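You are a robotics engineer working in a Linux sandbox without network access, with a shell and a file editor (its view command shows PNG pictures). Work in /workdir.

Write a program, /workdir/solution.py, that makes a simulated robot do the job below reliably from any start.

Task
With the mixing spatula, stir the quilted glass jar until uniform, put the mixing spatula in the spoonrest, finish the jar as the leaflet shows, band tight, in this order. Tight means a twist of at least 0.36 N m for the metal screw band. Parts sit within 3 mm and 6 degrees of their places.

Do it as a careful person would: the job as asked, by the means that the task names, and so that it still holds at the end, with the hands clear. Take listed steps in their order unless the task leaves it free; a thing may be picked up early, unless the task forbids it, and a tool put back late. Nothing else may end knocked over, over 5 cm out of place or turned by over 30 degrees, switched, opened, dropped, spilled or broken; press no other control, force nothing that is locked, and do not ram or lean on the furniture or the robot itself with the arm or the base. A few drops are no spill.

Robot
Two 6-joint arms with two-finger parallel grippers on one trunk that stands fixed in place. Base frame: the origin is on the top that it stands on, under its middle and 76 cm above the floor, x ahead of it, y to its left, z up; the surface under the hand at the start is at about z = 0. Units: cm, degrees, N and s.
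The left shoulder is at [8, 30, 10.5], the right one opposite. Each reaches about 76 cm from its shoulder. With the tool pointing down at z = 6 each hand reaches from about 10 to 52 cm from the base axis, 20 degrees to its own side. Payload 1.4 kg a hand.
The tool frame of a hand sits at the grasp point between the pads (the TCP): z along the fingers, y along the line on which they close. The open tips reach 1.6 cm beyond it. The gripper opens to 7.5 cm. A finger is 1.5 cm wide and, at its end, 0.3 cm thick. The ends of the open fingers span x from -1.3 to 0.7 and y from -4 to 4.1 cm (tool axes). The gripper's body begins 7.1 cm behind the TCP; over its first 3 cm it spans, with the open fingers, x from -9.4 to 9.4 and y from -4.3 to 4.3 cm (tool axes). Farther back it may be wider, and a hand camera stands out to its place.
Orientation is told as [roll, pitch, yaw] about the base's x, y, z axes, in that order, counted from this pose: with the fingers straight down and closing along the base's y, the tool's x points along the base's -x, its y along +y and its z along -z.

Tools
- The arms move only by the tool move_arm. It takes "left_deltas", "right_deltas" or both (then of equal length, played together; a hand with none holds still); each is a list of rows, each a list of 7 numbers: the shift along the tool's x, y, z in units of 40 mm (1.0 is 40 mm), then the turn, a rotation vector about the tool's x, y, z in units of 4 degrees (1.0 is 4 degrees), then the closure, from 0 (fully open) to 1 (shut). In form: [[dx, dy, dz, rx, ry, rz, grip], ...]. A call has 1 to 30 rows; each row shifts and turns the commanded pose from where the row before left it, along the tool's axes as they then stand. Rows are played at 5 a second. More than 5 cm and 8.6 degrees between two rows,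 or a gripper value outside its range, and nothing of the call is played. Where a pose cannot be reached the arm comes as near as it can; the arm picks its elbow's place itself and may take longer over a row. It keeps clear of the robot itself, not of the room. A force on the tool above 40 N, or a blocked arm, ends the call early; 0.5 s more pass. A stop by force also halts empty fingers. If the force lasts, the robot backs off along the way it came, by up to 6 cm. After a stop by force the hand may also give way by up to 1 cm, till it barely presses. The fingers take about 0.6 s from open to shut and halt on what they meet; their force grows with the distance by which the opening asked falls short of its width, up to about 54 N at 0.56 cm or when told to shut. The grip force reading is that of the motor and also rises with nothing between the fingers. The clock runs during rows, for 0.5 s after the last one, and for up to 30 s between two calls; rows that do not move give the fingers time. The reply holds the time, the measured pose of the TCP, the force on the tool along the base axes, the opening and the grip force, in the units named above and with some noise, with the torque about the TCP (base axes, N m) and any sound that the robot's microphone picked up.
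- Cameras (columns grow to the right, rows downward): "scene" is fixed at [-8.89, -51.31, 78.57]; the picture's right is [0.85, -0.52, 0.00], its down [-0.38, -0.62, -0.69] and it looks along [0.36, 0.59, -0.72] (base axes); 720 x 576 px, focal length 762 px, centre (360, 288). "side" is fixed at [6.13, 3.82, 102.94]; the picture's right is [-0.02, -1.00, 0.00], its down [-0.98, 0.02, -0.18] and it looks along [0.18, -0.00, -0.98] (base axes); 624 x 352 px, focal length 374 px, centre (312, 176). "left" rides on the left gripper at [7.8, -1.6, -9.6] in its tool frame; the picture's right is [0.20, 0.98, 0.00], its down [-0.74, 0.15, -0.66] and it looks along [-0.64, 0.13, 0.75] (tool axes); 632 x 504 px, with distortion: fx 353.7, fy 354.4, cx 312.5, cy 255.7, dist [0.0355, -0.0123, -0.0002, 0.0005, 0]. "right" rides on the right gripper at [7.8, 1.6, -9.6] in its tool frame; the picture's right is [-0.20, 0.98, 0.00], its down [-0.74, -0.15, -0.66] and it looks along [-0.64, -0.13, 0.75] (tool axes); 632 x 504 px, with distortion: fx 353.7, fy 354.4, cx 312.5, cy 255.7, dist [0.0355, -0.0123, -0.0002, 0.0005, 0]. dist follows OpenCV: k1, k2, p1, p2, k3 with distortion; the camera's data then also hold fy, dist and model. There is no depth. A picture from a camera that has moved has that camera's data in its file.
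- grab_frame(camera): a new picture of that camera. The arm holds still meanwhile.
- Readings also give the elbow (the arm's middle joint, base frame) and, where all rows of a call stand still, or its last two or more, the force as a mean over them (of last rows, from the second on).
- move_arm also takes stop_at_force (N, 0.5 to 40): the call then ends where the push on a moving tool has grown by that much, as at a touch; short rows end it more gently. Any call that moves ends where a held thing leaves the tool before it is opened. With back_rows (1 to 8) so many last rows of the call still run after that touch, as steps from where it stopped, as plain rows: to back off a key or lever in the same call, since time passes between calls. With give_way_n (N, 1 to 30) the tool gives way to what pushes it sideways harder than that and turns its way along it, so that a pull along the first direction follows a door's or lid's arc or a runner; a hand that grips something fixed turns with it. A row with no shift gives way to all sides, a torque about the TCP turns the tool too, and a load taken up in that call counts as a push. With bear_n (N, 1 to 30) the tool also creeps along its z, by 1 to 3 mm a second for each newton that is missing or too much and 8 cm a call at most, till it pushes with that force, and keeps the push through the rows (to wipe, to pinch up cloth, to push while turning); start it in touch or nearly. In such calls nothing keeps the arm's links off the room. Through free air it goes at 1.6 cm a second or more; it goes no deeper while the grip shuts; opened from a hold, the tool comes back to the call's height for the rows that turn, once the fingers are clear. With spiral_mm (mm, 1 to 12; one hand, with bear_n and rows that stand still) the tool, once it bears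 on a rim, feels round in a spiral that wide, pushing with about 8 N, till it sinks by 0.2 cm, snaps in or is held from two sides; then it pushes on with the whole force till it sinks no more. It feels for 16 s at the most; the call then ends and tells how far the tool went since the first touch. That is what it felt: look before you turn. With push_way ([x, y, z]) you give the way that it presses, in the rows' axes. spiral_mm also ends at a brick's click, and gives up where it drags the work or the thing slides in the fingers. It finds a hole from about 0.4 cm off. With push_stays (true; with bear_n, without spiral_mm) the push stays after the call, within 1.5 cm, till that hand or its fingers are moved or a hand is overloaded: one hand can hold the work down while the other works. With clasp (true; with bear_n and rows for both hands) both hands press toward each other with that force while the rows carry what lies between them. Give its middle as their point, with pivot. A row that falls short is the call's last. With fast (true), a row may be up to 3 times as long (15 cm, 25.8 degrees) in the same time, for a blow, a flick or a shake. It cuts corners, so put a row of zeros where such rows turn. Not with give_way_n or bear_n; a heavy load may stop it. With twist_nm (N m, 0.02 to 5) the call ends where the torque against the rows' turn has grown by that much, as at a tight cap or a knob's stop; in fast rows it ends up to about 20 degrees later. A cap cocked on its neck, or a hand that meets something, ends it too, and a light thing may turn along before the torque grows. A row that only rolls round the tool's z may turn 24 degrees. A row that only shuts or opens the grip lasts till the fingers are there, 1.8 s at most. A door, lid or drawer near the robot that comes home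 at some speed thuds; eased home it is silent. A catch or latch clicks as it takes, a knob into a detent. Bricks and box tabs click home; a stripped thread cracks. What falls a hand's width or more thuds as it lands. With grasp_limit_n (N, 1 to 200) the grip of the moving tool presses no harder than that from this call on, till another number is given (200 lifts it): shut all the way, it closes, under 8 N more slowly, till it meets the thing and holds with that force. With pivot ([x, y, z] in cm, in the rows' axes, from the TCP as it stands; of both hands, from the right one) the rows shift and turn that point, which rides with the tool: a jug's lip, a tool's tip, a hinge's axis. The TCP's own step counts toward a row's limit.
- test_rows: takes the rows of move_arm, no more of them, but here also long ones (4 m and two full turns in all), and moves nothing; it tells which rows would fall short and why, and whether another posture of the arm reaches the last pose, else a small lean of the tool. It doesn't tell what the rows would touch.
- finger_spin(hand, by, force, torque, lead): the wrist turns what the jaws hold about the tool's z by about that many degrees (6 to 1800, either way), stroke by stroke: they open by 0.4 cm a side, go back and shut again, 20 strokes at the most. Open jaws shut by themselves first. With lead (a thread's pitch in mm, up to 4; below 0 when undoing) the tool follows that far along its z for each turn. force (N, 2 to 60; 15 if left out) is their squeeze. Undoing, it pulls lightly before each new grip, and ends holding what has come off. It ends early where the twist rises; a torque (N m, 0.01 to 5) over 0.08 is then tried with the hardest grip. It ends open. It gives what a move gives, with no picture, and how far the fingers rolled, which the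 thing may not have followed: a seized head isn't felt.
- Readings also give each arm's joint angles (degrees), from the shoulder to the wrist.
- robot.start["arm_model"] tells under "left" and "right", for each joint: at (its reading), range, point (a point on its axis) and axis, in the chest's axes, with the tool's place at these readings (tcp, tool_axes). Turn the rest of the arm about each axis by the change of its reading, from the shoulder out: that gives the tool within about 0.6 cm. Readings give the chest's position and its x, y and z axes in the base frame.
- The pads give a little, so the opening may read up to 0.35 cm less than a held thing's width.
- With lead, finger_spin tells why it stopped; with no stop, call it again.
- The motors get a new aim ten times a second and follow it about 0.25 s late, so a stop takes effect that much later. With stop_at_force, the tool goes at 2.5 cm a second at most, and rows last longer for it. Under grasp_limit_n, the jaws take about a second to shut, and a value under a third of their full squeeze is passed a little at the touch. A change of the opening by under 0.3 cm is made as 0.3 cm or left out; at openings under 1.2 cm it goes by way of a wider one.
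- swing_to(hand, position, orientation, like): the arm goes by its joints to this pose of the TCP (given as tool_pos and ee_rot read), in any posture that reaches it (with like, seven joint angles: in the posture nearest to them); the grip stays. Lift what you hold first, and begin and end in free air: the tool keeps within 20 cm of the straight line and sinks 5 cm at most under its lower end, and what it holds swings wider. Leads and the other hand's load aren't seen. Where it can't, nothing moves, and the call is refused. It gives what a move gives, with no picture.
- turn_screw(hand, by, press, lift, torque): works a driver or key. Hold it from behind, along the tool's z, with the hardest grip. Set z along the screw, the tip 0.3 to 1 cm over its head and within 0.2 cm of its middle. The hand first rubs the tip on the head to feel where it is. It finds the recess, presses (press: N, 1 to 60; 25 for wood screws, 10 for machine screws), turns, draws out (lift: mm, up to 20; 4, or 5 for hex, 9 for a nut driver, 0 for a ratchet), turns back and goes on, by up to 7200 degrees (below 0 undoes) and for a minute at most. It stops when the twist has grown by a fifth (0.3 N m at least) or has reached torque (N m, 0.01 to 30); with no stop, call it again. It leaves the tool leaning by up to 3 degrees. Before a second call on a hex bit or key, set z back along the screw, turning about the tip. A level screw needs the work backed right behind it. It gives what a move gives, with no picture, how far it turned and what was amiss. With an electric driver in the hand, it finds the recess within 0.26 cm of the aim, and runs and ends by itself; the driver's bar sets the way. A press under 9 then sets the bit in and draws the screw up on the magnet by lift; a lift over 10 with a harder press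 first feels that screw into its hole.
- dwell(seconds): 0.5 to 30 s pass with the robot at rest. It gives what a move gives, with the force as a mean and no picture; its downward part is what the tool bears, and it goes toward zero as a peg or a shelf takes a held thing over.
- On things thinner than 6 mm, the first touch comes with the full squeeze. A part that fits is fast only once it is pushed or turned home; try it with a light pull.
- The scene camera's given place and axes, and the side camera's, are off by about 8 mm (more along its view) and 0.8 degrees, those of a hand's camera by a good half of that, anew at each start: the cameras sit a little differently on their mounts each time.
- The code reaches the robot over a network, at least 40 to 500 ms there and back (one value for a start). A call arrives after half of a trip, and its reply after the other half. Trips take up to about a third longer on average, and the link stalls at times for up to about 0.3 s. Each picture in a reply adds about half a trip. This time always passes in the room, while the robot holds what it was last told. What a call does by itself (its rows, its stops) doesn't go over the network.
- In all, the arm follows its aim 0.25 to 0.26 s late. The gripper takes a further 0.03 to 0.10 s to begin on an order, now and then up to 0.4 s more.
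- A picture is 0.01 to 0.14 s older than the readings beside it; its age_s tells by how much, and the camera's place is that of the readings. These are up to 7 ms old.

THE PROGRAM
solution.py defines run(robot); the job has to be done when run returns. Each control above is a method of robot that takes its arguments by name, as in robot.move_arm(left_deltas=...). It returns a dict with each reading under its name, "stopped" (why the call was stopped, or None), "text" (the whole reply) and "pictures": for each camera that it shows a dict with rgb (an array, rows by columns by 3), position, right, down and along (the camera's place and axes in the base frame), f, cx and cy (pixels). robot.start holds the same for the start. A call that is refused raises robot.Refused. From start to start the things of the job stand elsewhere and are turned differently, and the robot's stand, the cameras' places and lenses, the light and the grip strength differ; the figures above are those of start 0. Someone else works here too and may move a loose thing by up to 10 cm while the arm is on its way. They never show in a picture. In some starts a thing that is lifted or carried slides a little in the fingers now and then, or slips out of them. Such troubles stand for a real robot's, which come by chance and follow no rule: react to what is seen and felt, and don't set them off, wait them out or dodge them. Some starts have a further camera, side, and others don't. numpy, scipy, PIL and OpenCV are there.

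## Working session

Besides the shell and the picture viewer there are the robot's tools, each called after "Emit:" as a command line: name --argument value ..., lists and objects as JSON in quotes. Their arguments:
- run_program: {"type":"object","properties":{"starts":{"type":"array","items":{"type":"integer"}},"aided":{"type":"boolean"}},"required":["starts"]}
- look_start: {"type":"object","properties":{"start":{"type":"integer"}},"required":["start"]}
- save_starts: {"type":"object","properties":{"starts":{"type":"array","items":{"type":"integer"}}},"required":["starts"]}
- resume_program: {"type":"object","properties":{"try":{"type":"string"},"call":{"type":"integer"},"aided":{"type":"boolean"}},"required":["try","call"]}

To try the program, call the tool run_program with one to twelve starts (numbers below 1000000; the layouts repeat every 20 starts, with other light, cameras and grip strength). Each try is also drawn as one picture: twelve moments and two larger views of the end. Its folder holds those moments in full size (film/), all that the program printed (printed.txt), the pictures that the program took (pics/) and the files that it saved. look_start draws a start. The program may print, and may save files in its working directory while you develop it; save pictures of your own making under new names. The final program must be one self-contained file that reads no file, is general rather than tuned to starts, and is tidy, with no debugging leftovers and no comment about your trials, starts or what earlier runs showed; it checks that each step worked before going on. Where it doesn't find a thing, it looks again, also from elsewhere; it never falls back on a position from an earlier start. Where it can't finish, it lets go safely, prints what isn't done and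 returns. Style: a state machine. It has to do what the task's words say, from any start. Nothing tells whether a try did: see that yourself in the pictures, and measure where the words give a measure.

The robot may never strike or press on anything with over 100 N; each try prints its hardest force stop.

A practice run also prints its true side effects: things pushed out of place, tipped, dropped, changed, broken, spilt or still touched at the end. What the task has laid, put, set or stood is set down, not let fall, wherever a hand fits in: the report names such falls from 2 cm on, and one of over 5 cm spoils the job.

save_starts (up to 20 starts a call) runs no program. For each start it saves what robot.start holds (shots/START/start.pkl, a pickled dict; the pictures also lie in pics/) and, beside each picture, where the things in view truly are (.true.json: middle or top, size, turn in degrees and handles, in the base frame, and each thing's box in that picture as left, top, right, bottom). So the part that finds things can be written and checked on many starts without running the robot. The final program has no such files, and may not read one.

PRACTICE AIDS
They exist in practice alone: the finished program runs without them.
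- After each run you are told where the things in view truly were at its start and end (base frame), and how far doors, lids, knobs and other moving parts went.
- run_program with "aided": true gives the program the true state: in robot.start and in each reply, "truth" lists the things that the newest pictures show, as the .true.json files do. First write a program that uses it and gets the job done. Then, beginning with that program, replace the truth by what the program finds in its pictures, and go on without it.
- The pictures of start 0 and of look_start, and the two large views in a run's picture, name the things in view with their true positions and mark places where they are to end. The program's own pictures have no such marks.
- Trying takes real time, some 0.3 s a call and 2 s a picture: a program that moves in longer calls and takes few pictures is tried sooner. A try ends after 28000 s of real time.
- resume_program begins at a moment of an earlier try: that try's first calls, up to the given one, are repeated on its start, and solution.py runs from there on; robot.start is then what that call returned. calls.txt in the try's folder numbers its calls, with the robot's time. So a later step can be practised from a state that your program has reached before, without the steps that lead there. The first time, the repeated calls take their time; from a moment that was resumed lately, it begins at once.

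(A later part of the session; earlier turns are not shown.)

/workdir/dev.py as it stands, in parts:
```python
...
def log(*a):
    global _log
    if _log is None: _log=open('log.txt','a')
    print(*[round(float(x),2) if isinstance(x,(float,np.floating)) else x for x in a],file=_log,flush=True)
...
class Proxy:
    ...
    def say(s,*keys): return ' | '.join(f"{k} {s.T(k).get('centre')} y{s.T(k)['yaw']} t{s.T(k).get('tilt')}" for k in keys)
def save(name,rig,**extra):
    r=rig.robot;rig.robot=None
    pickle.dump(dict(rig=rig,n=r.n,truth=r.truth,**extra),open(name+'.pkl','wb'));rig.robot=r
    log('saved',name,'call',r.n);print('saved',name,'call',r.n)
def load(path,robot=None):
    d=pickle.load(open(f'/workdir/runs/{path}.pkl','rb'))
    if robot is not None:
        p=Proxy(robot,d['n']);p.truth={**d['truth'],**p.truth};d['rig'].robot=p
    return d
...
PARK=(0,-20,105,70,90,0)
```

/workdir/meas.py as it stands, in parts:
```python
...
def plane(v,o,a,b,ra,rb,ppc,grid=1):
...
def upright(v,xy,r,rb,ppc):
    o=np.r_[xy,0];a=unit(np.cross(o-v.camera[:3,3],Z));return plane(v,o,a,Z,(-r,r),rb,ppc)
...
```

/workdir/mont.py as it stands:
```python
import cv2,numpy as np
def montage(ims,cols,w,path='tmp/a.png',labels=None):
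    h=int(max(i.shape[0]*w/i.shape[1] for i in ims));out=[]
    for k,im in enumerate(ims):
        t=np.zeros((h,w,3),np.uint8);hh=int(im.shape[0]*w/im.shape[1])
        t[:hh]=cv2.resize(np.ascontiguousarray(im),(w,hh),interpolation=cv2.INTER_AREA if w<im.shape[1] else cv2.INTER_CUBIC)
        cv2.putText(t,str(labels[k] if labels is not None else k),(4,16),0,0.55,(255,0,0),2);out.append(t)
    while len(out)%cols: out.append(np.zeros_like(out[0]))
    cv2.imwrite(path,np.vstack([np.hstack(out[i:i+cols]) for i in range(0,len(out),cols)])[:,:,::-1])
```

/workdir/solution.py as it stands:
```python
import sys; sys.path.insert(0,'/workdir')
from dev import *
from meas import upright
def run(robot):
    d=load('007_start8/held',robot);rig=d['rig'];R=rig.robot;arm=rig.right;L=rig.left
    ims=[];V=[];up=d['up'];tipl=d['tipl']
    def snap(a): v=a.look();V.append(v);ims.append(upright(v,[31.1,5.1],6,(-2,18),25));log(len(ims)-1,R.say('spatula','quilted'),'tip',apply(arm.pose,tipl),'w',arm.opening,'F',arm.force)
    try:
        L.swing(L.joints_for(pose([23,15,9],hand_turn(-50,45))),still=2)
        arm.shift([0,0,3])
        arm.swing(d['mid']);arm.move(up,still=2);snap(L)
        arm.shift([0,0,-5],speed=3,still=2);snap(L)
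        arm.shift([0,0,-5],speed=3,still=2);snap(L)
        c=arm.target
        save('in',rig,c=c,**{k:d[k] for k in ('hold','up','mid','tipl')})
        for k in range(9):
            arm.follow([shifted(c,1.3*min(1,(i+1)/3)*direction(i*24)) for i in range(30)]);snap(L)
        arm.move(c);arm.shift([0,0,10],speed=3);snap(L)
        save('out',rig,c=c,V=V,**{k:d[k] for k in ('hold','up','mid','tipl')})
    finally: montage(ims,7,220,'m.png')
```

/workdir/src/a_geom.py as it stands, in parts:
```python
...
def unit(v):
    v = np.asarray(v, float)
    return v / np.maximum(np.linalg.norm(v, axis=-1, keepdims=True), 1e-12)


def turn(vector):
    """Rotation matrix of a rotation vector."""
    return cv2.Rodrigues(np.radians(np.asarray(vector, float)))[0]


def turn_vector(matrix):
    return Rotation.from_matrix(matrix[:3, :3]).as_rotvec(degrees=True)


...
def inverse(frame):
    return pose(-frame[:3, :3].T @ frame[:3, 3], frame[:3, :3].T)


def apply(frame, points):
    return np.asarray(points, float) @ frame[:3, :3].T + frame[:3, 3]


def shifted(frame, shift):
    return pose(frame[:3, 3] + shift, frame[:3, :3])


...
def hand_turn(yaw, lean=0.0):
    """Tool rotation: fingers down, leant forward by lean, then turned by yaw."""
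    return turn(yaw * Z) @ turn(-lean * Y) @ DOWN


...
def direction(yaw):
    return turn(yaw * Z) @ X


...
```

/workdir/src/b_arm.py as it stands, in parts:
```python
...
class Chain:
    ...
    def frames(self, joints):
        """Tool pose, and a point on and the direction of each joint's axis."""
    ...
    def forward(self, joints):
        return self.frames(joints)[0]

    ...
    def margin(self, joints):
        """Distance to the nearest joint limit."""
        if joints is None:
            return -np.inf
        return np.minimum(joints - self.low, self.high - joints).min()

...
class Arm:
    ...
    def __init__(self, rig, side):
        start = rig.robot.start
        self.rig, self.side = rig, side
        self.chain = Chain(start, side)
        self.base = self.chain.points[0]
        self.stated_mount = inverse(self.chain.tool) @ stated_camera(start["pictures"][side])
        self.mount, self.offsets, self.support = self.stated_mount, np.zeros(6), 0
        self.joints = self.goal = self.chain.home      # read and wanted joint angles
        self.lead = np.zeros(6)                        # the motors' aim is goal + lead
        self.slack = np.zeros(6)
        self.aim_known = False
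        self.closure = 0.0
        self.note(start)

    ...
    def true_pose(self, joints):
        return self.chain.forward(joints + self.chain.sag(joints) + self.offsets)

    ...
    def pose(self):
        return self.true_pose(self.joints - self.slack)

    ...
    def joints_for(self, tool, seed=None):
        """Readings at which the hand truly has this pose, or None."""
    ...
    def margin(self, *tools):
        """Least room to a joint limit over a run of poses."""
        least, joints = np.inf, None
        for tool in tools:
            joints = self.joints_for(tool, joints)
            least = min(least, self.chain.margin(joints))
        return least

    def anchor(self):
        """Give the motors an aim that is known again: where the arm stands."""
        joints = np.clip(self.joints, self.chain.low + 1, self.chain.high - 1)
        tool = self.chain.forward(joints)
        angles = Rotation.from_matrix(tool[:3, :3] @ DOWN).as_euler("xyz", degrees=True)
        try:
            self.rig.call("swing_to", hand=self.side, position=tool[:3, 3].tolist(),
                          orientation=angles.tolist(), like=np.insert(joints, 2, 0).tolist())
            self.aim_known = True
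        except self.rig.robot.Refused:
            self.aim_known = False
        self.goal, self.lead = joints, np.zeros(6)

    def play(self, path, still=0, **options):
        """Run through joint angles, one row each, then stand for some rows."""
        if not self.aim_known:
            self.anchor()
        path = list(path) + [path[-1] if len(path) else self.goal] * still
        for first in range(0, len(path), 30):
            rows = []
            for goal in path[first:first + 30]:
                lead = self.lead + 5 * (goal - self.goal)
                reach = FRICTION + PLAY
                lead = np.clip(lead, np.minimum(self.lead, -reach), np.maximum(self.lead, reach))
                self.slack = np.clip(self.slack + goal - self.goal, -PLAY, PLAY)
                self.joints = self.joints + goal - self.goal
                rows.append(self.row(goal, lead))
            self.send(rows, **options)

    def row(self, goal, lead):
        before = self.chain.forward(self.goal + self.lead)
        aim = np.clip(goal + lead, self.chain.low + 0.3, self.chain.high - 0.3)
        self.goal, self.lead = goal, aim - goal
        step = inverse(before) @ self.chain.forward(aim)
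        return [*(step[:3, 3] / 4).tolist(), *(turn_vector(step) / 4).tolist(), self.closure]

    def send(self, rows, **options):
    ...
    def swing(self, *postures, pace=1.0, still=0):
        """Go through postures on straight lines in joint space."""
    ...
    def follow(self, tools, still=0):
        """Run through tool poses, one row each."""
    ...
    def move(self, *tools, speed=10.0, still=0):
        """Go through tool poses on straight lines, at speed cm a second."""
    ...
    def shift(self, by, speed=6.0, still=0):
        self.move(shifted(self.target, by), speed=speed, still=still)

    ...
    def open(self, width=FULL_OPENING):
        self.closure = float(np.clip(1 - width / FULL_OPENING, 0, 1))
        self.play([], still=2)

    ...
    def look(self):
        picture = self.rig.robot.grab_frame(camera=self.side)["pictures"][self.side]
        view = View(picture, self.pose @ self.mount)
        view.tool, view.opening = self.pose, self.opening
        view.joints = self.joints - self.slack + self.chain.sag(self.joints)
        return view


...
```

```bash
cd /workdir; sed -i 's/^def montage(ims,cols,w,path=.tmp\/a.png.,labels=None):/&\n    if not ims: return/' mont.py; cat > t.py <<'E'
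from dev import *
d=load('007_start8/held');arm=d['rig'].right;print(arm.chain.low,arm.chain.high)
q0=arm.joints_for(shifted(arm.target,[0,0,6]),arm.goal);print(q0)
q=arm.joints_for(d['up'],np.array([31,26,72,79,25,93.]))
for a in np.linspace(q0,q,9): print(apply(arm.true_pose(a),d['tipl']),arm.true_pose(a)[:3,3])
q=q-[25,0,0,0,0,0]
for a in np.linspace(q0,q,9): print(apply(arm.true_pose(a),d['tipl']),arm.true_pose(a)[:3,3])
print(arm.chain.frames(q+[25,0,0,0,0,0])[1])
E
python t.py
```

```text
[-148.  -88.    2.  -88.    2. -118.] [173. 118. 175.  88. 178. 118.]
[ 62.68 -15.14 100.07  84.31 111.96  66.04]
[ 33.36 -14.65  18.24] [ 18.26 -12.52  19.67]
[ 32.2  -12.91  15.13] [17.83 -9.77 19.39]
[ 30.93 -10.81  12.55] [17.86 -6.94 19.53]
[29.74 -8.36 10.6 ] [18.47 -4.14 20.08]
[28.83 -5.63  9.36] [19.75 -1.51 20.99]
[28.37 -2.74  8.84] [21.75  0.77 22.2 ]
[28.53  0.16  9.06] [24.46  2.54 23.63]
[29.41  2.84  9.97] [27.85  3.62 25.19]
[31.09  5.1  11.5 ] [31.81  3.86 26.75]
[ 33.36 -14.65  18.24] [ 18.26 -12.52  19.67]
[ 33.09 -14.36  15.13] [ 18.91 -10.45  19.39]
[ 32.87 -13.64  12.55] [20.3  -8.37 19.53]
[ 32.95 -12.52  10.6 ] [22.52 -6.52 20.08]
[ 33.56 -11.15   9.36] [25.59 -5.17 20.99]
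[34.88 -9.77  8.84] [29.45 -4.61 22.2 ]
[37.02 -8.69  9.06] [33.94 -5.13 23.63]
[39.96 -8.25  9.97] [38.8  -6.94 25.19]
[43.57 -8.8  11.5 ] [ 43.7  -10.22  26.75]
[[  5.99 -29.99   6.41]
 [  7.73 -29.01  10.5 ]
 [ 18.58 -22.94  33.8 ]
 [ 40.35 -10.76  37.56]
 [ 43.86  -8.8   30.19]
 [ 38.83  -7.89  28.77]]
```

```bash
cd /workdir; ls runs; python - <<'E'
s=open('solution.py').read()
s=s.replace("arm.shift([0,0,3])\n        arm.swing(d['mid']);arm.move(up,still=2);snap(L)","arm.shift([0,0,5]);q=arm.joints_for(up,np.array([31,26,72,79,25,93.]))\n        arm.swing(q-[18,0,0,0,0,0],q,still=2);snap(L)")
open('solution.py','w').write(s)
E
sed -n 8,13p solution.py
```

```text
002_start8
003_start0
003_start13
003_start8
004_start8
005_start8
006_start0
006_start13
006_start8
007_start8
008_start8
    try:
        L.swing(L.joints_for(pose([23,15,9],hand_turn(-50,45))),still=2)
        arm.shift([0,0,5]);q=arm.joints_for(up,np.array([31,26,72,79,25,93.]))
        arm.swing(q-[18,0,0,0,0,0],q,still=2);snap(L)
        arm.shift([0,0,-5],speed=3,still=2);snap(L)
        arm.shift([0,0,-5],speed=3,still=2);snap(L)
```

Emit:
resume_program --try "007_start8" --call 81 --aided true

```text
start 8: the program ran to its end; ended at 225 s after 29 calls; force stops 0; side effects: spatula is still touched; picture: runs/009_start8/film.png
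truly, at the start (base frame, cm): mixing spatula middle [24.7, -13.4, 0.3], turned -8.0 degrees; quilted glass jar middle [31.1, 5.1, 5.1], turned -90.0 degrees; spoonrest inside top [42.0, -7.5, 0.4], turned -90.0 degrees; flat metal lid middle [26.0, 14.8, 2.1], turned -86.0 degrees; round scrub label middle [42.6, 30.9, 3.9], turned -88.0 degrees; jar collar middle [41.9, 12.6, 1.7], turned -88.0 degrees; small wooden scoop middle [46.0, 24.6, 4.5], turned -88.0 degrees; essential oil vial middle [46.1, 19.1, 3.6], turned -88.0 degrees; metal screw band middle [28.5, 24.9, 0.8], turned -60.0 degrees; jar finishing board middle [42.5, 20.0, 2.0], turned -88.0 degrees; lid middle [33.5, 41.5, 7.5], turned -80.0 degrees; vanilla cap middle [26.0, 34.5, 9.8], turned -78.0 degrees; medium measuring spoon middle [30.9, -25.0, 0.6], turned 7.0 degrees; small measuring spoon middle [29.1, -29.9, 0.5], turned -2.0 degrees; lavender oil bottle middle [33.5, 41.5, 4.0], turned -80.0 degrees; vanilla extract bottle middle [26.0, 34.5, 5.1], turned -78.0 degrees
truly, at the end (base frame, cm): mixing spatula middle [31.3, 4.9, 21.0], turned -48.0 degrees; quilted glass jar middle [31.1, 5.1, 5.1], turned -90.0 degrees; spoonrest inside top [42.0, -7.5, 0.4], turned -90.0 degrees; flat metal lid middle [26.0, 14.8, 2.1], turned -86.0 degrees; round scrub label middle [42.6, 30.9, 3.9], turned -88.0 degrees; jar collar middle [41.9, 12.6, 1.7], turned -88.0 degrees; small wooden scoop middle [46.0, 24.6, 4.5], turned -88.0 degrees; essential oil vial middle [46.1, 19.1, 3.6], turned -88.0 degrees; metal screw band middle [28.5, 24.9, 0.8], turned -60.0 degrees; wooden lid rest middle [26.0, 14.8, 1.0], turned -86.0 degrees; vanilla cap middle [26.0, 34.5, 9.8], turned -78.0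 degrees; vanilla extract bottle middle [26.0, 34.5, 5.1], turned -78.0 degrees; large measuring spoon middle [31.5, -4.2, 0.9], turned 20.0 degrees; jar finishing board middle [42.5, 20.0, 2.0], turned -88.0 degrees; lid middle [33.5, 41.5, 7.5], turned -80.0 degrees; lavender oil bottle middle [33.5, 41.5, 4.0], turned -80.0 degrees
saved in call 89
saved out call 110
```

```bash
cd /workdir; cat runs/009_start8/log.txt
```

```text
0 spatula [31.1, 5.4, 20.6] y-155.0 t90 | quilted [31.1, 5.1, 5.1] y-90.0 t0 tip [30.9   5.08 11.28] w 1.22 F [ 0.18 -0.2   0.12]
1 spatula [31.0, 5.3, 16.0] y-165.0 t90 | quilted [31.1, 5.1, 5.1] y-90.0 t0 tip [30.88  5.07  6.73] w 1.22 F [ 0.35 -0.12  0.77]
2 spatula [31.0, 5.4, 10.9] y-162.0 t90 | quilted [31.1, 5.1, 5.1] y-90.0 t0 tip [30.82  5.07  1.55] w 1.22 F [0.5  0.39 1.08]
saved in call 89
3 spatula [32.3, 4.6, 10.9] y-121.0 t89 | quilted [31.1, 5.1, 5.1] y-90.0 t0 tip [31.81  4.45  1.49] w 1.22 F [-2.7  0.  -0.1]
4 spatula [32.4, 4.7, 10.8] y-103.0 t89 | quilted [31.1, 5.1, 5.1] y-90.0 t0 tip [31.98  4.45  1.49] w 1.22 F [-0.1 -0.7 -0.1]
5 spatula [32.6, 4.6, 10.8] y-78.0 t89 | quilted [31.1, 5.1, 5.1] y-90.0 t0 tip [32.04  4.46  1.48] w 1.22 F [-2.7 -0.4  0.8]
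6 spatula [32.6, 4.6, 10.8] y-74.0 t89 | quilted [31.1, 5.1, 5.1] y-90.0 t0 tip [32.15  4.47  1.5 ] w 1.22 F [ 0.7 -0.7  0.7]
7 spatula [32.6, 4.5, 11.1] y-67.0 t89 | quilted [31.1, 5.1, 5.1] y-90.0 t0 tip [32.08  4.44  1.7 ] w 1.22 F [-1.8 -1.1 -0.1]
8 spatula [32.5, 4.5, 11.0] y-81.0 t89 | quilted [31.1, 5.1, 5.1] y-90.0 t0 tip [31.89  4.3   1.64] w 1.22 F [-4.2  0.6 -1. ]
9 spatula [32.5, 4.4, 11.1] y-64.0 t89 | quilted [31.1, 5.1, 5.1] y-90.0 t0 tip [32.02  4.36  1.71] w 1.22 F [-2.7 -0.4 -0.3]
10 spatula [32.4, 4.4, 11.1] y-74.0 t89 | quilted [31.1, 5.1, 5.1] y-90.0 t0 tip [31.91  4.27  1.71] w 1.22 F [-1.3 -0.9  0. ]
11 spatula [32.5, 4.4, 11.2] y-69.0 t89 | quilted [31.1, 5.1, 5.1] y-90.0 t0 tip [31.97  4.3   1.86] w 1.22 F [-1.9 -0.9 -0.6]
12 spatula [31.3, 4.9, 21.0] y-49.0 t89 | quilted [31.1, 5.1, 5.1] y-90.0 t0 tip [30.95  4.81 11.69] w 1.22 F [-2.7 -0.8 -2. ]
saved out call 110
```

View /workdir/runs/009_start8/m.png

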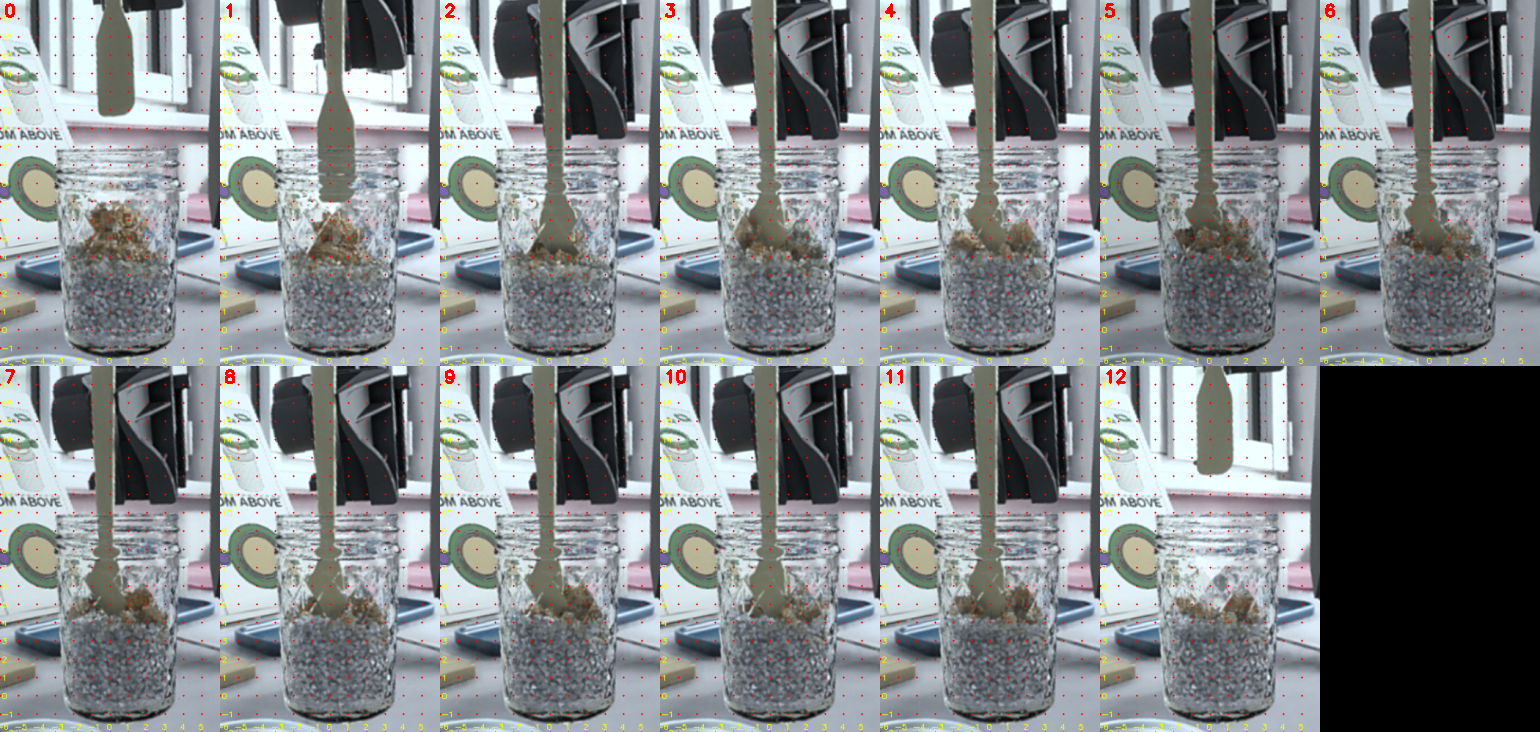

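```bash
cd /workdir
cat > solution.py <<'E'
import sys; sys.path.insert(0,'/workdir')
from dev import *
from meas import upright,plane
def run(robot):
    d=load('009_start8/out',robot);rig=d['rig'];R=rig.robot;arm=rig.right;L=rig.left
    ims=[];V=[];up=d['up'];tipl=d['tipl'];c=d['c']
    def snap(a,top=False):
        v=a.look();V.append(v);ims.append(plane(v,[31.1,5.1,6],X,Y,(-5,5),(-5,5),36,0) if top else upright(v,[31.1,5.1],5,(-1,9),36))
        log(len(ims)-1,R.say('spatula','quilted'),'tip',apply(arm.pose,tipl),'w',arm.opening,'F',arm.force,arm.joints-arm.goal)
    try:
        qs=L.goal.copy();q=arm.goal.copy()
        qt=L.joints_for(pose([35.5,0.5,14],hand_turn(-50,0)));log(qt)
        for k in range(4):
            arm.swing(q-[25,0,0,0,0,0],still=1);snap(L)
            L.shift([0,0,6]);qm=L.goal.copy();L.swing(qt,still=2);snap(L,True);L.swing(qm,qs)
            if k==3: break
            arm.swing(q,still=1);arm.move(c,speed=4)
            if k!=1: arm.follow([shifted(c,1.4*min(1,(i+1)/3)*direction(i*30)) for i in range(180)])
            else: arm.follow([shifted(c,1.4*min(1,(i+1)/3)*direction(i*30)+Z*1.5*(1-np.cos(i*np.pi/10))) for i in range(180)])
            arm.move(c);arm.shift([0,0,10],speed=4)
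        save('out',rig,c=c,V=V,**{k:d[k] for k in ('hold','up','mid','tipl')})
    finally: montage(ims[0::2]+ims[1::2],4,360,'m.png')
E
```

```text
(no output)
```

Emit:
resume_program --try "009_start8" --call 110 --aided true

```text
start 8: the program crashed; ended at 230 s after 3 calls; force stops 0; side effects: spatula is still touched; picture: runs/010_start8/film.png
truly, at the start (base frame, cm): mixing spatula middle [24.7, -13.4, 0.3], turned -8.0 degrees; quilted glass jar middle [31.1, 5.1, 5.1], turned -90.0 degrees; spoonrest inside top [42.0, -7.5, 0.4], turned -90.0 degrees; flat metal lid middle [26.0, 14.8, 2.1], turned -86.0 degrees; round scrub label middle [42.6, 30.9, 3.9], turned -88.0 degrees; jar collar middle [41.9, 12.6, 1.7], turned -88.0 degrees; small wooden scoop middle [46.0, 24.6, 4.5], turned -88.0 degrees; essential oil vial middle [46.1, 19.1, 3.6], turned -88.0 degrees; metal screw band middle [28.5, 24.9, 0.8], turned -60.0 degrees; jar finishing board middle [42.5, 20.0, 2.0], turned -88.0 degrees; lid middle [33.5, 41.5, 7.5], turned -80.0 degrees; vanilla cap middle [26.0, 34.5, 9.8], turned -78.0 degrees; medium measuring spoon middle [30.9, -25.0, 0.6], turned 7.0 degrees; small measuring spoon middle [29.1, -29.9, 0.5], turned -2.0 degrees; lavender oil bottle middle [33.5, 41.5, 4.0], turned -80.0 degrees; vanilla extract bottle middle [26.0, 34.5, 5.1], turned -78.0 degrees
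truly, at the end (base frame, cm): mixing spatula middle [44.1, -9.0, 21.0], turned -95.0 degrees; quilted glass jar middle [31.1, 5.1, 5.1], turned -90.0 degrees; spoonrest inside top [42.0, -7.5, 0.4], turned -90.0 degrees; flat metal lid middle [26.0, 14.8, 2.1], turned -86.0 degrees; round scrub label middle [42.6, 30.9, 3.9], turned -88.0 degrees; jar collar middle [41.9, 12.6, 1.7], turned -88.0 degrees; small wooden scoop middle [46.0, 24.6, 4.5], turned -88.0 degrees; essential oil vial middle [46.1, 19.1, 3.6], turned -88.0 degrees; metal screw band middle [28.5, 24.9, 0.8], turned -60.0 degrees; wooden lid rest middle [26.0, 14.8, 1.0], turned -86.0 degrees; vanilla cap middle [26.0, 34.5, 9.8], turned -78.0 degrees; vanilla extract bottle middle [26.0, 34.5, 5.1], turned -78.0 degrees; large measuring spoon middle [31.5, -4.2, 0.9], turned 20.0 degrees; jar finishing board middle [42.5, 20.0, 2.0], turned -88.0 degrees; spoonrest middle [42.0, -7.5, 0.6], turned -90.0 degrees; lid middle [33.5, 41.5, 7.5], turned -80.0 degrees
  r = _umath_linalg.det(a, signature=signature)
Traceback (most recent call last):
  File "solution.py", line 15, in run
    L.shift([0,0,6]);qm=L.goal.copy();L.swing(qt,still=2);snap(L,True);L.swing(qm,qs)
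                                      ~~~~~~~^^^^^^^^^^^^
  File "/workdir/src/b_arm.py", line 215, in swing
    length, angle = 8 * np.max([gap(a, b) for a, b in zip(samples, samples[1:])], 0)
                                ~~~^^^^^^
  File "/workdir/src/a_geom.py", line 84, in gap
    np.linalg.norm(turn_vector(a[:3, :3].T @ b[:3, :3])))
                   ~~~~~~~~~~~^^^^^^^^^^^^^^^^^^^^^^^^^
  File "/workdir/src/a_geom.py", line 34, in turn_vector
    return Rotation.from_matrix(matrix[:3, :3]).as_rotvec(degrees=True)
           ~~~~~~~~~~~~~~~~~~~~^^^^^^^^^^^^^^^^
  File "scipy/spatial/transform/_rotation.pyx", line 1159, in scipy.spatial.transform._rotation.Rotation.from_matrix
numpy.linalg.LinAlgError: SVD did not converge
```

```bash
cd /workdir; cat runs/010_start8/log.txt
```

```text
None
0 spatula [44.1, -9.0, 21.0] y-94.0 t89 | quilted [31.1, 5.1, 5.1] y-90.0 t0 tip [43.67 -9.22 11.62] w 1.22 F [ 1.6 -0.5  0.6] [-0.53  1.5  -2.84  3.04  0.5  -1.35]
```

View /workdir/runs/010_start8/m.png

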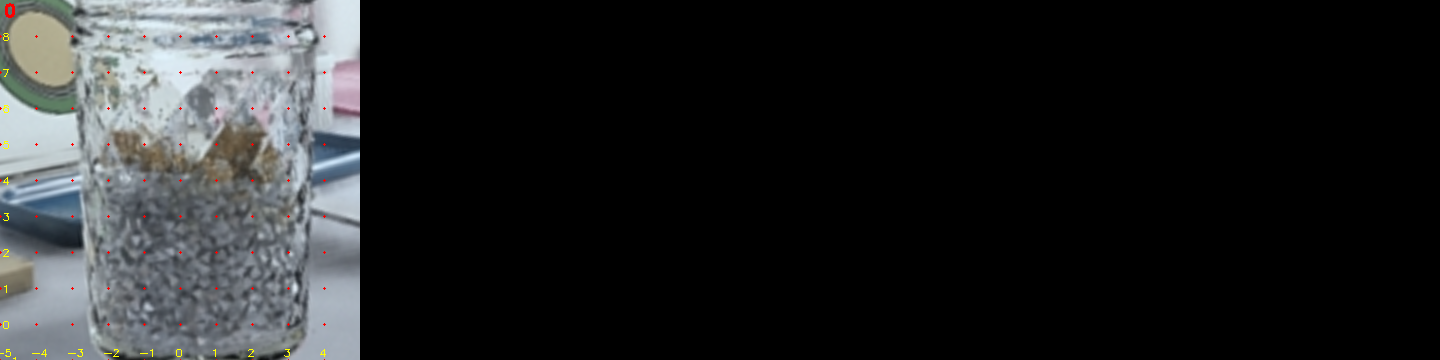

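```bash
cd /workdir; cat > t.py <<'E'
from dev import *
for n in ('006_start8/cal','007_start8/held','009_start8/in','009_start8/out'):
  for s in ('right','left'):
    arm=getattr(load(n)['rig'],s);a=arm.chain.forward(arm.joints);b=arm.chain.forward(arm.goal)
    print(n,s,arm.joints-arm.goal,arm.lead,a[:3,3]-b[:3,3],turn_vector(a[:3,:3]@b[:3,:3].T))
E
python t.py; ls runs/009_start8 runs/009_start8/pics | head -30; sed -n 88,96p runs/009_start8/calls.txt
```

```text
006_start8/cal right [-0.28  0.31  0.27 -0.08  0.06 -0.08] [-0.41  0.64 -0.43 -0.43  0.51 -0.49] [ 0.01 -0.14 -0.24] [-0.09  0.5  -0.24]
006_start8/cal left [-0.44 -0.23 -0.01  0.04  0.1  -0.22] [-0.41 -0.65  0.43 -0.43 -0.51 -0.49] [-0.05  0.22  0.08] [ 0.19 -0.2   0.29]
007_start8/held right [-0.3   0.27  0.12  0.01  0.71  0.27] [-0.31  0.53 -0.43  0.43  1.18  0.33] [ 0.26 -0.18 -0.12] [-0.57 -0.44 -0.68]
007_start8/held left [-0.04  0.46 -0.08  0.26 -0.08 -0.36] [ 0.41  0.64  0.43 -0.43 -0.51 -0.48] [-0.01  0.03 -0.18] [ 0.32  0.45 -0.31]
009_start8/in right [ 0.3  -0.28  0.36 -0.06 -0.04  0.35] [ 0.41  0.64  0.43 -0.43 -0.48  0.46] [-0.26  0.09  0.04] [-0.14  0.32  0.16]
009_start8/in left [ 0.19 -0.66 -0.1   0.31  0.14  0.23] [ 0.41 -0.65  0.43 -0.43  0.51  0.48] [-0.09 -0.    0.23] [-0.29 -0.29  0.07]
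009_start8/out right [-0.19  0.64 -1.37  2.53 -0.05 -1.69] [ 0.41  0.64 -0.43  0.43 -0.44  0.47] [-0.09 -0.2   0.2 ] [-0.07  0.24  0.48]
009_start8/out left [ 0.47 -0.77  0.29  0.1   0.35  0.41] [ 0.41 -0.65  0.43 -0.43  0.51  0.48] [-0.18 -0.01  0.05] [-0.21 -0.23  0.07]
runs/009_start8:
calls.txt
film
film.png
in.pkl
log.txt
m.png
out.pkl
pics
printed.txt
solution.py

runs/009_start8/pics:
105_left.json
105_left.png
110_left.json
110_left.png
112_left.json
112_left.png
114_left.json
114_left.png
117_left.json
117_left.png
119_left.json
119_left.png
122_left.json
122_left.png
124_left.json
124_left.png
127_left.json
88 151.8 s move_arm
89 152.1 s grab_frame
90 159.2 s move_arm
91 159.6 s grab_frame
92 166.6 s move_arm
93 167.0 s grab_frame
94 174.0 s move_arm
95 174.4 s grab_frame
96 181.5 s move_arm
```

```bash
cd /workdir; cat > t.py <<'E'
from dev import *
L=load('009_start8/out')['rig'].left
for yaw in (-50,-80,-20):
  for lean in (0,10,20):
    for z in (12,14,16):
      T=pose([0,0,z],hand_turn(yaw,lean));cam=(T@L.mount)[:3,3];T=shifted(T,[31.1-cam[0],5.1-cam[1],0]-2.5*direction(yaw))
      q=L.joints_for(T);print(yaw,lean,z,T[:3,3],round(cam[2],1),q,round(L.chain.margin(q),1))
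E
python t.py
```

```text
-50 0 12 [35.88  1.99 12.  ] 21.4 [43.09 46.35 39.64 93.16 89.34 -5.94] -5.2
-50 0 14 [35.88  1.99 14.  ] 23.4 [ 43.09  51.3   25.57 102.29  89.34  -5.94] -14.3
-50 0 16 [35.88  1.99 16.  ] 25.4 None -inf
-50 10 12 [36.86  0.82 12.  ] 19.9 [42.89 36.56 55.58 76.99 88.22 -6.04] 11.0
-50 10 14 [36.86  0.82 14.  ] 21.9 [42.89 38.25 48.08 82.79 88.22 -6.04] 5.2
-50 10 16 [36.86  0.82 16.  ] 23.9 [42.89 41.34 37.93 89.87 88.22 -6.04] -1.9
-50 20 12 [37.65 -0.12 12.  ] 18.2 [42.62 27.94 69.93 61.23 87.05 -6.01] 26.8
-50 20 14 [37.65 -0.12 14.  ] 20.2 [42.62 28.67 64.24 66.19 87.05 -6.01] 21.8
-50 20 16 [37.65 -0.12 16.  ] 22.2 [42.62 30.   57.54 71.57 87.05 -6.01] 16.4
-80 0 12 [33.68  0.02 12.  ] 21.4 [ 49.61  43.11  45.41  90.64  89.35 -29.41] -2.6
-80 0 14 [33.68  0.02 14.  ] 23.4 [ 49.61  46.13  35.23  97.8   89.35 -29.41] -9.8
-80 0 16 [33.68  0.02 16.  ] 25.4 None -inf
-80 10 12 [33.95 -1.48 12.  ] 19.9 [ 48.68  35.33  57.54  77.59  84.25 -29.97] 10.4
-80 10 14 [33.95 -1.48 14.  ] 21.9 [ 48.68  36.86  50.37  83.23  84.25 -29.97] 4.8
-80 10 16 [33.95 -1.48 16.  ] 23.9 [ 48.68  39.56  40.97  89.93  84.25 -29.97] -1.9
-80 20 12 [34.16 -2.69 12.  ] 18.2 [ 47.44  27.98  69.62  64.22  78.91 -30.01] 23.8
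-80 20 14 [34.16 -2.69 14.  ] 20.2 [ 47.44  28.75  63.87  69.2   78.91 -30.01] 18.8
-80 20 16 [34.16 -2.69 16.  ] 22.2 [ 47.44  30.12  57.11  74.61  78.91 -30.01] 13.4
-20 0 12 [36.79  4.79 12.  ] 21.4 [36.68 40.83 49.36 88.98 89.32 17.65] -1.0
-20 0 14 [36.79  4.79 14.  ] 23.4 [36.68 43.16 40.58 95.44 89.32 17.65] -7.4
-20 0 16 [36.79  4.79 16.  ] 25.4 [ 36.68  48.45  25.92 104.81  89.32  17.65] -16.8
-20 10 12 [38.22  4.27 12.  ] 19.9 [37.25 32.82 61.62 75.13 92.41 17.97] 12.9
-20 10 14 [38.22  4.27 14.  ] 21.9 [37.25 34.04 55.02 80.5  92.41 17.97] 7.5
-20 10 16 [38.22  4.27 16.  ] 23.9 [37.25 36.16 46.8  86.61 92.41 17.97] 1.4
-20 20 12 [39.38  3.85 12.  ] 18.2 [38.02 25.13 74.02 60.84 95.66 17.93] 27.2
-20 20 14 [39.38  3.85 14.  ] 20.2 [38.02 25.71 68.59 65.68 95.66 17.93] 22.3
-20 20 16 [39.38  3.85 16.  ] 22.2 [38.02 26.81 62.33 70.85 95.66 17.93] 17.2
```

```bash
cd /workdir; cat > solution.py <<'E'
import sys; sys.path.insert(0,'/workdir')
from dev import *
from meas import upright,plane
def run(robot):
    d=load('009_start8/out',robot);rig=d['rig'];R=rig.robot;arm=rig.right;L=rig.left
    ims=[];V=[];up=d['up'];tipl=d['tipl'];c=d['c']
    def err(a):
        x=a.chain.forward(a.joints);b=a.chain.forward(a.goal);return np.r_[x[:3,3]-b[:3,3],turn_vector(x[:3,:3]@b[:3,:3].T)]
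    def snap(a,top=False):
        v=a.look();V.append(v);ims.append(plane(v,[31.1,5.1,6],X,Y,(-4,4),(-4,4),45,0) if top else upright(v,[31.1,5.1],5,(-1,9),36))
        log(len(ims)-1,R.say('spatula','quilted'),'F',arm.force,err(arm))
    try:
        qs=L.goal.copy();q=arm.goal.copy()
        qt=L.joints_for(pose([37,0.6,13.5],hand_turn(-50,12)));log(qt)
        for k in range(4):
            arm.anchor();arm.swing(q-[35,0,0,0,0,0],still=1);snap(L)
            L.shift([0,0,6]);qm=L.goal.copy();L.swing(qt,still=2);snap(L,True);L.swing(qm,qs)
            if k==3: break
            arm.swing(q,still=1);arm.move(c,speed=4);log(err(arm))
            if k!=1: arm.follow([shifted(c,1.4*min(1,(i+1)/3)*direction(i*30)) for i in range(180)])
            else: arm.follow([shifted(c,1.4*min(1,(i+1)/3)*direction(i*30)+Z*1.5*(1-np.cos(i*np.pi/10))) for i in range(180)])
            arm.move(c);arm.shift([0,0,10],speed=4);log(err(arm))
        save('out',rig,c=c,V=V,**{k:d[k] for k in ('hold','up','mid','tipl')})
        L.swing(qm,PARK)
        for row in ([.004,0,0,0,0,.004,0],[.0004,0,0,0,0,.0004,0],[.004,0,0,0,0,.004,0]):
            for i in range(8): r=R.move_arm(left_deltas=[row]*30)
            log(row,r['left_tool_pos'],r['left_ee_rot'])
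    finally: montage(ims[0::2]+ims[1::2],4,360,'m.png')
E
```

```text
(no output)
```

Emit:
resume_program --try "009_start8" --call 110 --aided true

```text
start 8: the program ran to its end; ended at 608 s after 83 calls; force stops 0; side effects: spatula is still touched; picture: runs/011_start8/film.png
truly, at the start (base frame, cm): mixing spatula middle [24.7, -13.4, 0.3], turned -8.0 degrees; quilted glass jar middle [31.1, 5.1, 5.1], turned -90.0 degrees; spoonrest inside top [42.0, -7.5, 0.4], turned -90.0 degrees; flat metal lid middle [26.0, 14.8, 2.1], turned -86.0 degrees; round scrub label middle [42.6, 30.9, 3.9], turned -88.0 degrees; jar collar middle [41.9, 12.6, 1.7], turned -88.0 degrees; small wooden scoop middle [46.0, 24.6, 4.5], turned -88.0 degrees; essential oil vial middle [46.1, 19.1, 3.6], turned -88.0 degrees; metal screw band middle [28.5, 24.9, 0.8], turned -60.0 degrees; jar finishing board middle [42.5, 20.0, 2.0], turned -88.0 degrees; lid middle [33.5, 41.5, 7.5], turned -80.0 degrees; vanilla cap middle [26.0, 34.5, 9.8], turned -78.0 degrees; medium measuring spoon middle [30.9, -25.0, 0.6], turned 7.0 degrees; small measuring spoon middle [29.1, -29.9, 0.5], turned -2.0 degrees; lavender oil bottle middle [33.5, 41.5, 4.0], turned -80.0 degrees; vanilla extract bottle middle [26.0, 34.5, 5.1], turned -78.0 degrees
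truly, at the end (base frame, cm): mixing spatula middle [47.3, -16.2, 20.8], turned -89.0 degrees; quilted glass jar middle [31.6, 4.8, 5.1], turned -80.0 degrees; spoonrest inside top [42.0, -7.5, 0.4], turned -90.0 degrees; flat metal lid middle [26.0, 14.8, 2.1], turned -86.0 degrees; round scrub label middle [42.6, 30.9, 3.9], turned -88.0 degrees; jar collar middle [41.9, 12.6, 1.7], turned -88.0 degrees; small wooden scoop middle [46.0, 24.6, 4.5], turned -88.0 degrees; essential oil vial middle [46.1, 19.1, 3.6], turned -88.0 degrees; metal screw band middle [28.5, 24.9, 0.8], turned -60.0 degrees; vanilla cap middle [26.0, 34.5, 9.8], turned -78.0 degrees; vanilla extract bottle middle [26.0, 34.5, 5.1], turned -78.0 degrees; lid middle [33.5, 41.5, 7.5], turned -80.0 degrees; lavender oil bottle middle [33.5, 41.5, 4.0], turned -80.0 degrees; lid middle [30.0, 48.5, 7.5], turned -105.0 degrees; wooden lid rest middle [26.0, 14.8, 1.0], turned -86.0 degrees; tea tree oil bottle middle [30.0, 48.5, 4.0], turned -105.0 degrees
saved out call 168
```

```bash
cd /workdir; cat runs/011_start8/log.txt
```

```text
[42.88 35.74 53.47 77.92 88.   -6.01]
0 spatula [47.0, -15.7, 20.8] y-92.0 t89 | quilted [31.1, 5.1, 5.1] y-90.0 t0 F [ 1.5 -0.8  1. ] [ 0.   -0.3  -0.27 -0.74  0.39 -0.38]
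1 spatula [47.0, -15.7, 20.8] y-91.0 t89 | quilted [31.1, 5.1, 5.1] y-90.0 t0 F [0.88 0.16 0.09] [ 0.01 -0.32 -0.26 -0.73  0.35 -0.27]
[-0.25  0.16  0.17 -0.28  0.33  0.13]
[-0.11  0.35 -0.33 -0.38  0.6  -0.02]
2 spatula [47.0, -15.9, 21.2] y-84.0 t86 | quilted [31.2, 4.9, 5.1] y-85.0 t0 F [ 1.2 -0.1  0.7] [-0.09 -0.18  0.08 -0.55 -0.37  0.08]
3 spatula [47.0, -15.9, 21.2] y-85.0 t86 | quilted [31.2, 4.9, 5.1] y-85.0 t0 F [ 0.15  0.21 -0.16] [-0.07 -0.19  0.05 -0.55 -0.33  0.08]
[-0.25  0.13  0.22  0.6  -0.48  0.38]
[ 0.07  0.1  -0.08 -0.37  0.29 -0.08]
4 spatula [46.9, -15.8, 20.8] y-87.0 t87 | quilted [31.6, 4.8, 5.1] y-81.0 t0 F [-0.7 -0.2 -1.2] [-0.12 -0.11 -0.33 -0.47 -0.2   0.05]
5 spatula [46.9, -15.8, 20.8] y-85.0 t87 | quilted [31.6, 4.8, 5.1] y-81.0 t0 F [-0.9   0.54 -0.51] [-0.11 -0.12 -0.28 -0.46 -0.28 -0.03]
[-0.31  0.08  0.07  0.64 -0.23  0.35]
[-0.37  0.03 -0.29 -0.02  0.8  -0.01]
6 spatula [47.0, -16.0, 21.0] y-88.0 t86 | quilted [31.6, 4.8, 5.1] y-80.0 t0 F [-3.   2.  -0.9] [ 0.01 -0.25 -0.23 -0.52  0.21  0.07]
7 spatula [47.1, -16.0, 21.0] y-87.0 t86 | quilted [31.6, 4.8, 5.1] y-80.0 t0 F [-1.83  1.17 -0.43] [ 0.03 -0.26 -0.19 -0.5   0.08 -0.01]
saved out call 168
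[0.004, 0, 0, 0, 0, 0.004, 0] [24.95, 30.42, 17.96] [2.2, -24.7, -3.7]
[0.0004, 0, 0, 0, 0, 0.0004, 0] [24.85, 30.41, 17.88] [2.3, -24.5, -3.8]
[0.004, 0, 0, 0, 0, 0.004, 0] [20.65, 31.01, 16.1] [4.7, -24.7, -9.2]
```

View /workdir/runs/011_start8/m.png

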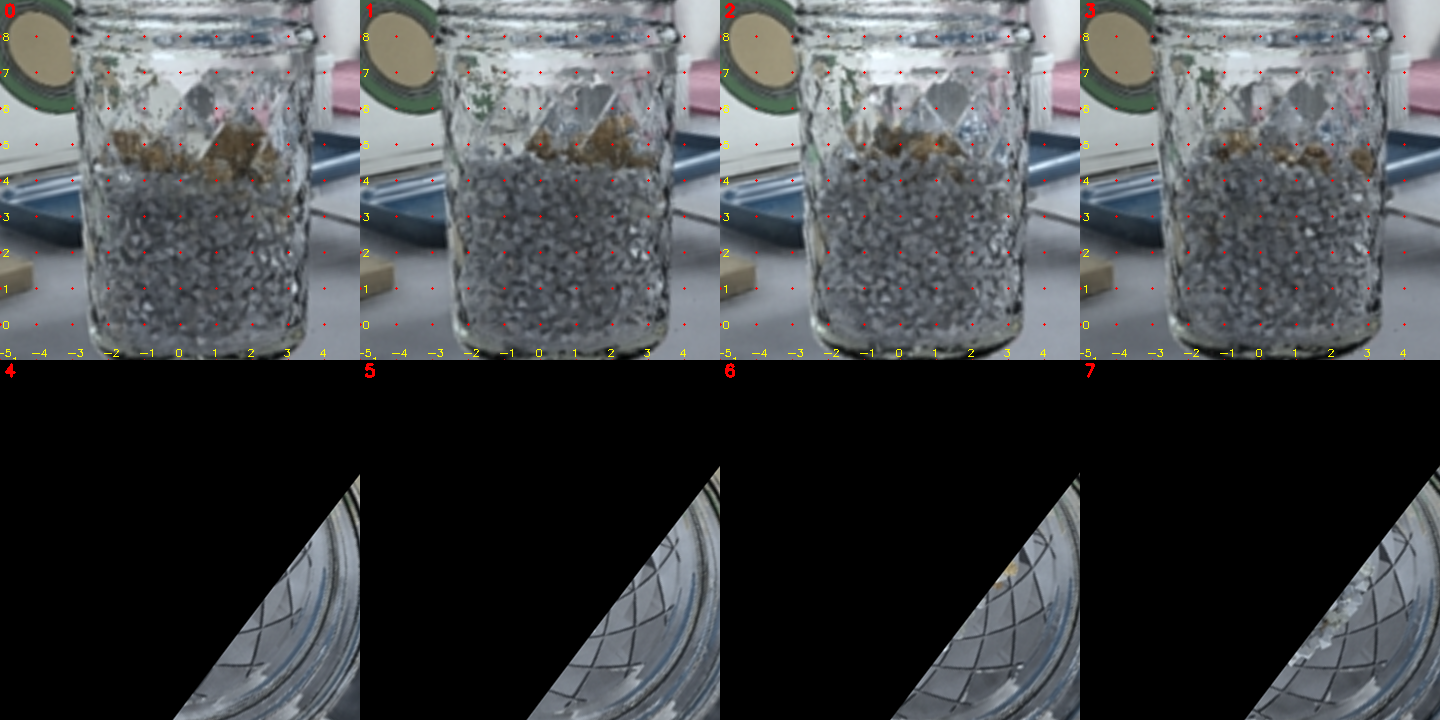

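```bash
cd /workdir; python - <<'E'
s=open('src/b_arm.py').read()
s=s.replace("""        before = self.chain.forward(self.goal + self.lead)
        aim = np.clip(goal + lead, self.chain.low + 0.3, self.chain.high - 0.3)
        self.goal, self.lead = goal, aim - goal
        step = inverse(before) @ self.chain.forward(aim)
        return [*(step[:3, 3] / 4).tolist(), *(turn_vector(step) / 4).tolist(), self.closure]
""","""        \"\"\"The row to a new aim. The robot rounds rows, so the rest is carried over.\"\"\"
        aim = np.clip(goal + lead, self.chain.low + 0.3, self.chain.high - 0.3)
        self.goal, self.lead = goal, aim - goal
        step = inverse(self.aim) @ self.chain.forward(aim)
        shift, twist = step[:3, 3].round(2), turn_vector(step).round(2)
        self.aim = self.aim @ pose(shift, turn(twist))
        return [*(shift / 4).tolist(), *(twist / 4).tolist(), self.closure]
""")
s=s.replace("        self.aim_known = False\n        self.closure","        self.aim = None                                # the commanded pose, where known\n        self.closure")
s=s.replace("            self.aim_known = True\n","            self.aim = tool\n").replace("            self.aim_known = False\n","            self.aim = None\n")
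s=s.replace("""        if not self.aim_known:
            self.anchor()
""","""        if self.aim is None:
            self.anchor()
        if self.aim is None:
            self.aim = self.chain.forward(self.goal)
""")
open('src/b_arm.py','w').write(s)
s=open('dev.py').read()
s=s.replace("    if robot is not None:\n","    for a in (d['rig'].left,d['rig'].right):\n        if not hasattr(a,'aim'): a.aim=None\n    if robot is not None:\n")
open('dev.py','w').write(s)
E
cat >> dev.py <<'E'
def view_pose(arm,point,toward,dist,roll,pixel=(0,-0.3)):
    """tool pose: camera at point - toward*dist, point at normalised pixel"""
    ray=arm.mount[:3,:3]@unit([*pixel,1]);R0=hand_turn(roll,0);a=R0@ray;b=unit(toward)
    R=turn(unit(np.cross(a,b))*np.degrees(np.arccos(a@b)))@R0
    return pose(np.array(point)-b*dist-R@arm.mount[:3,3],R)
E
cat > t.py <<'E'
from dev import *
L=load('009_start8/out')['rig'].left
for roll in range(-180,180,20):
  T=view_pose(L,[31.1,5.1,5],-Z,19,roll,(0,-.45));q=L.joints_for(T);print(roll,T[:3,3],q,round(L.chain.margin(q),1))
E
python t.py
```

```text
-180 [26.18  4.06 12.6 ] [  66.6     3.16  105.26   67.49  106.05 -112.92] 5.1
-160 [26.83  2.44 12.6 ] [ 67.26  15.44  90.76  75.97 106.14 -91.35] 12.0
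-140 [28.    1.14 12.6 ] [ 65.26  27.91  73.47  85.92 104.4  -72.71] 2.1
-120 [29.54  0.32 12.6 ] [ 61.61  40.98  52.67  97.55 101.54 -56.15] -9.5
-100 [31.27  0.08 12.6 ] None -inf
-80 [32.98  0.44 12.6 ] None -inf
-60 [34.46  1.36 12.6 ] None -inf
-40 [35.54  2.74 12.6 ] None -inf
-20 [36.08  4.4  12.6 ] None -inf
0 [36.02  6.14 12.6 ] [ 29.74  51.83  33.31 106.9   78.03  29.46] -18.9
20 [35.37  7.76 12.6 ] [25.31 36.49 60.06 92.02 75.01 45.13] -4.0
40 [34.2   9.06 12.6 ] [22.05 23.73 79.51 80.76 72.94 62.36] 7.2
60 [32.66  9.88 12.6 ] [20.69 11.31 95.92 71.15 72.31 81.8 ] 16.9
80 [30.93 10.12 12.6 ] [ 22.35  -0.77 109.41  63.39  73.87 104.3 ] 13.7
100 [29.22  9.76 12.6 ] [ 28.43 -11.26 119.15  58.1   78.63 130.65] -12.6
120 [27.74  8.84 12.6 ] [ 39.4  -17.31 123.93  55.84  86.89 160.73] -42.7
140 [26.66  7.46 12.6 ] [  52.22  -16.05  122.94   56.85   96.3  -167.74] -49.7
160 [26.12  5.8  12.6 ] [  61.91   -8.13  116.36   60.92  103.07 -138.33] -20.3
```

```bash
cd /workdir
cat > solution.py <<'E'
import sys; sys.path.insert(0,'/workdir')
from dev import *
from meas import upright,plane
def circ(r,step,n): return [r*min(1,(i+1)/3)*direction(i*step) for i in range(n)]
def run(robot):
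    d=load('009_start8/in',robot);rig=d['rig'];R=rig.robot;arm=rig.right;L=rig.left
    ims=[];V=[];up=d['up'];tipl=d['tipl'];c=shifted(d['c'],[-.1,-.15,0])
    def err(a):
        x=a.chain.forward(a.joints);b=a.chain.forward(a.goal);return np.r_[x[:3,3]-b[:3,3],turn_vector(x[:3,:3]@b[:3,:3].T)]
    def snap(a,top=False):
        v=a.look();V.append(v);ims.append(plane(v,[31.1,5.1,5.5],X,Y,(-4,4),(-4,4),45,0) if top else upright(v,[31.1,5.1],4,(0,8),45))
        if top: log(len(ims)//2-1,R.say('spatula','quilted'),'F',arm.force,err(arm))
    try:
        L.anchor();arm.anchor();qs=L.goal.copy();arm.move(shifted(c,10*Z),speed=4);q=arm.goal.copy()
        qt=L.joints_for(view_pose(L,[31.1,5.1,5],-Z,20.5,60,(0,-.45)));log(qt)
        P=[circ(1.1,30,60),circ(1.1,30,60),circ(1.1,30,120),circ(1.1,60,120),circ(1.1,60,240),circ(1.1,60,240),circ(1.1,60,480),None]
        for p in P:
            arm.swing(q-[35,0,0,0,0,0],still=1);snap(L)
            L.shift([0,0,7],speed=10);qm=L.goal.copy();L.swing(qt,still=2);snap(L,True);L.swing(qm,qs)
            if p is None: break
            arm.swing(q,still=1);arm.move(c,speed=5)
            arm.follow([shifted(c,x) for x in p])
            arm.move(c,shifted(c,10*Z),speed=5)
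        save('out',rig,c=c,V=V,**{k:d[k] for k in ('hold','up','mid','tipl')})
    finally: montage(ims[0:8:2]+ims[1:8:2]+ims[8::2]+ims[9::2],4,300,'m.png')
E
```

```text
(no output)
```

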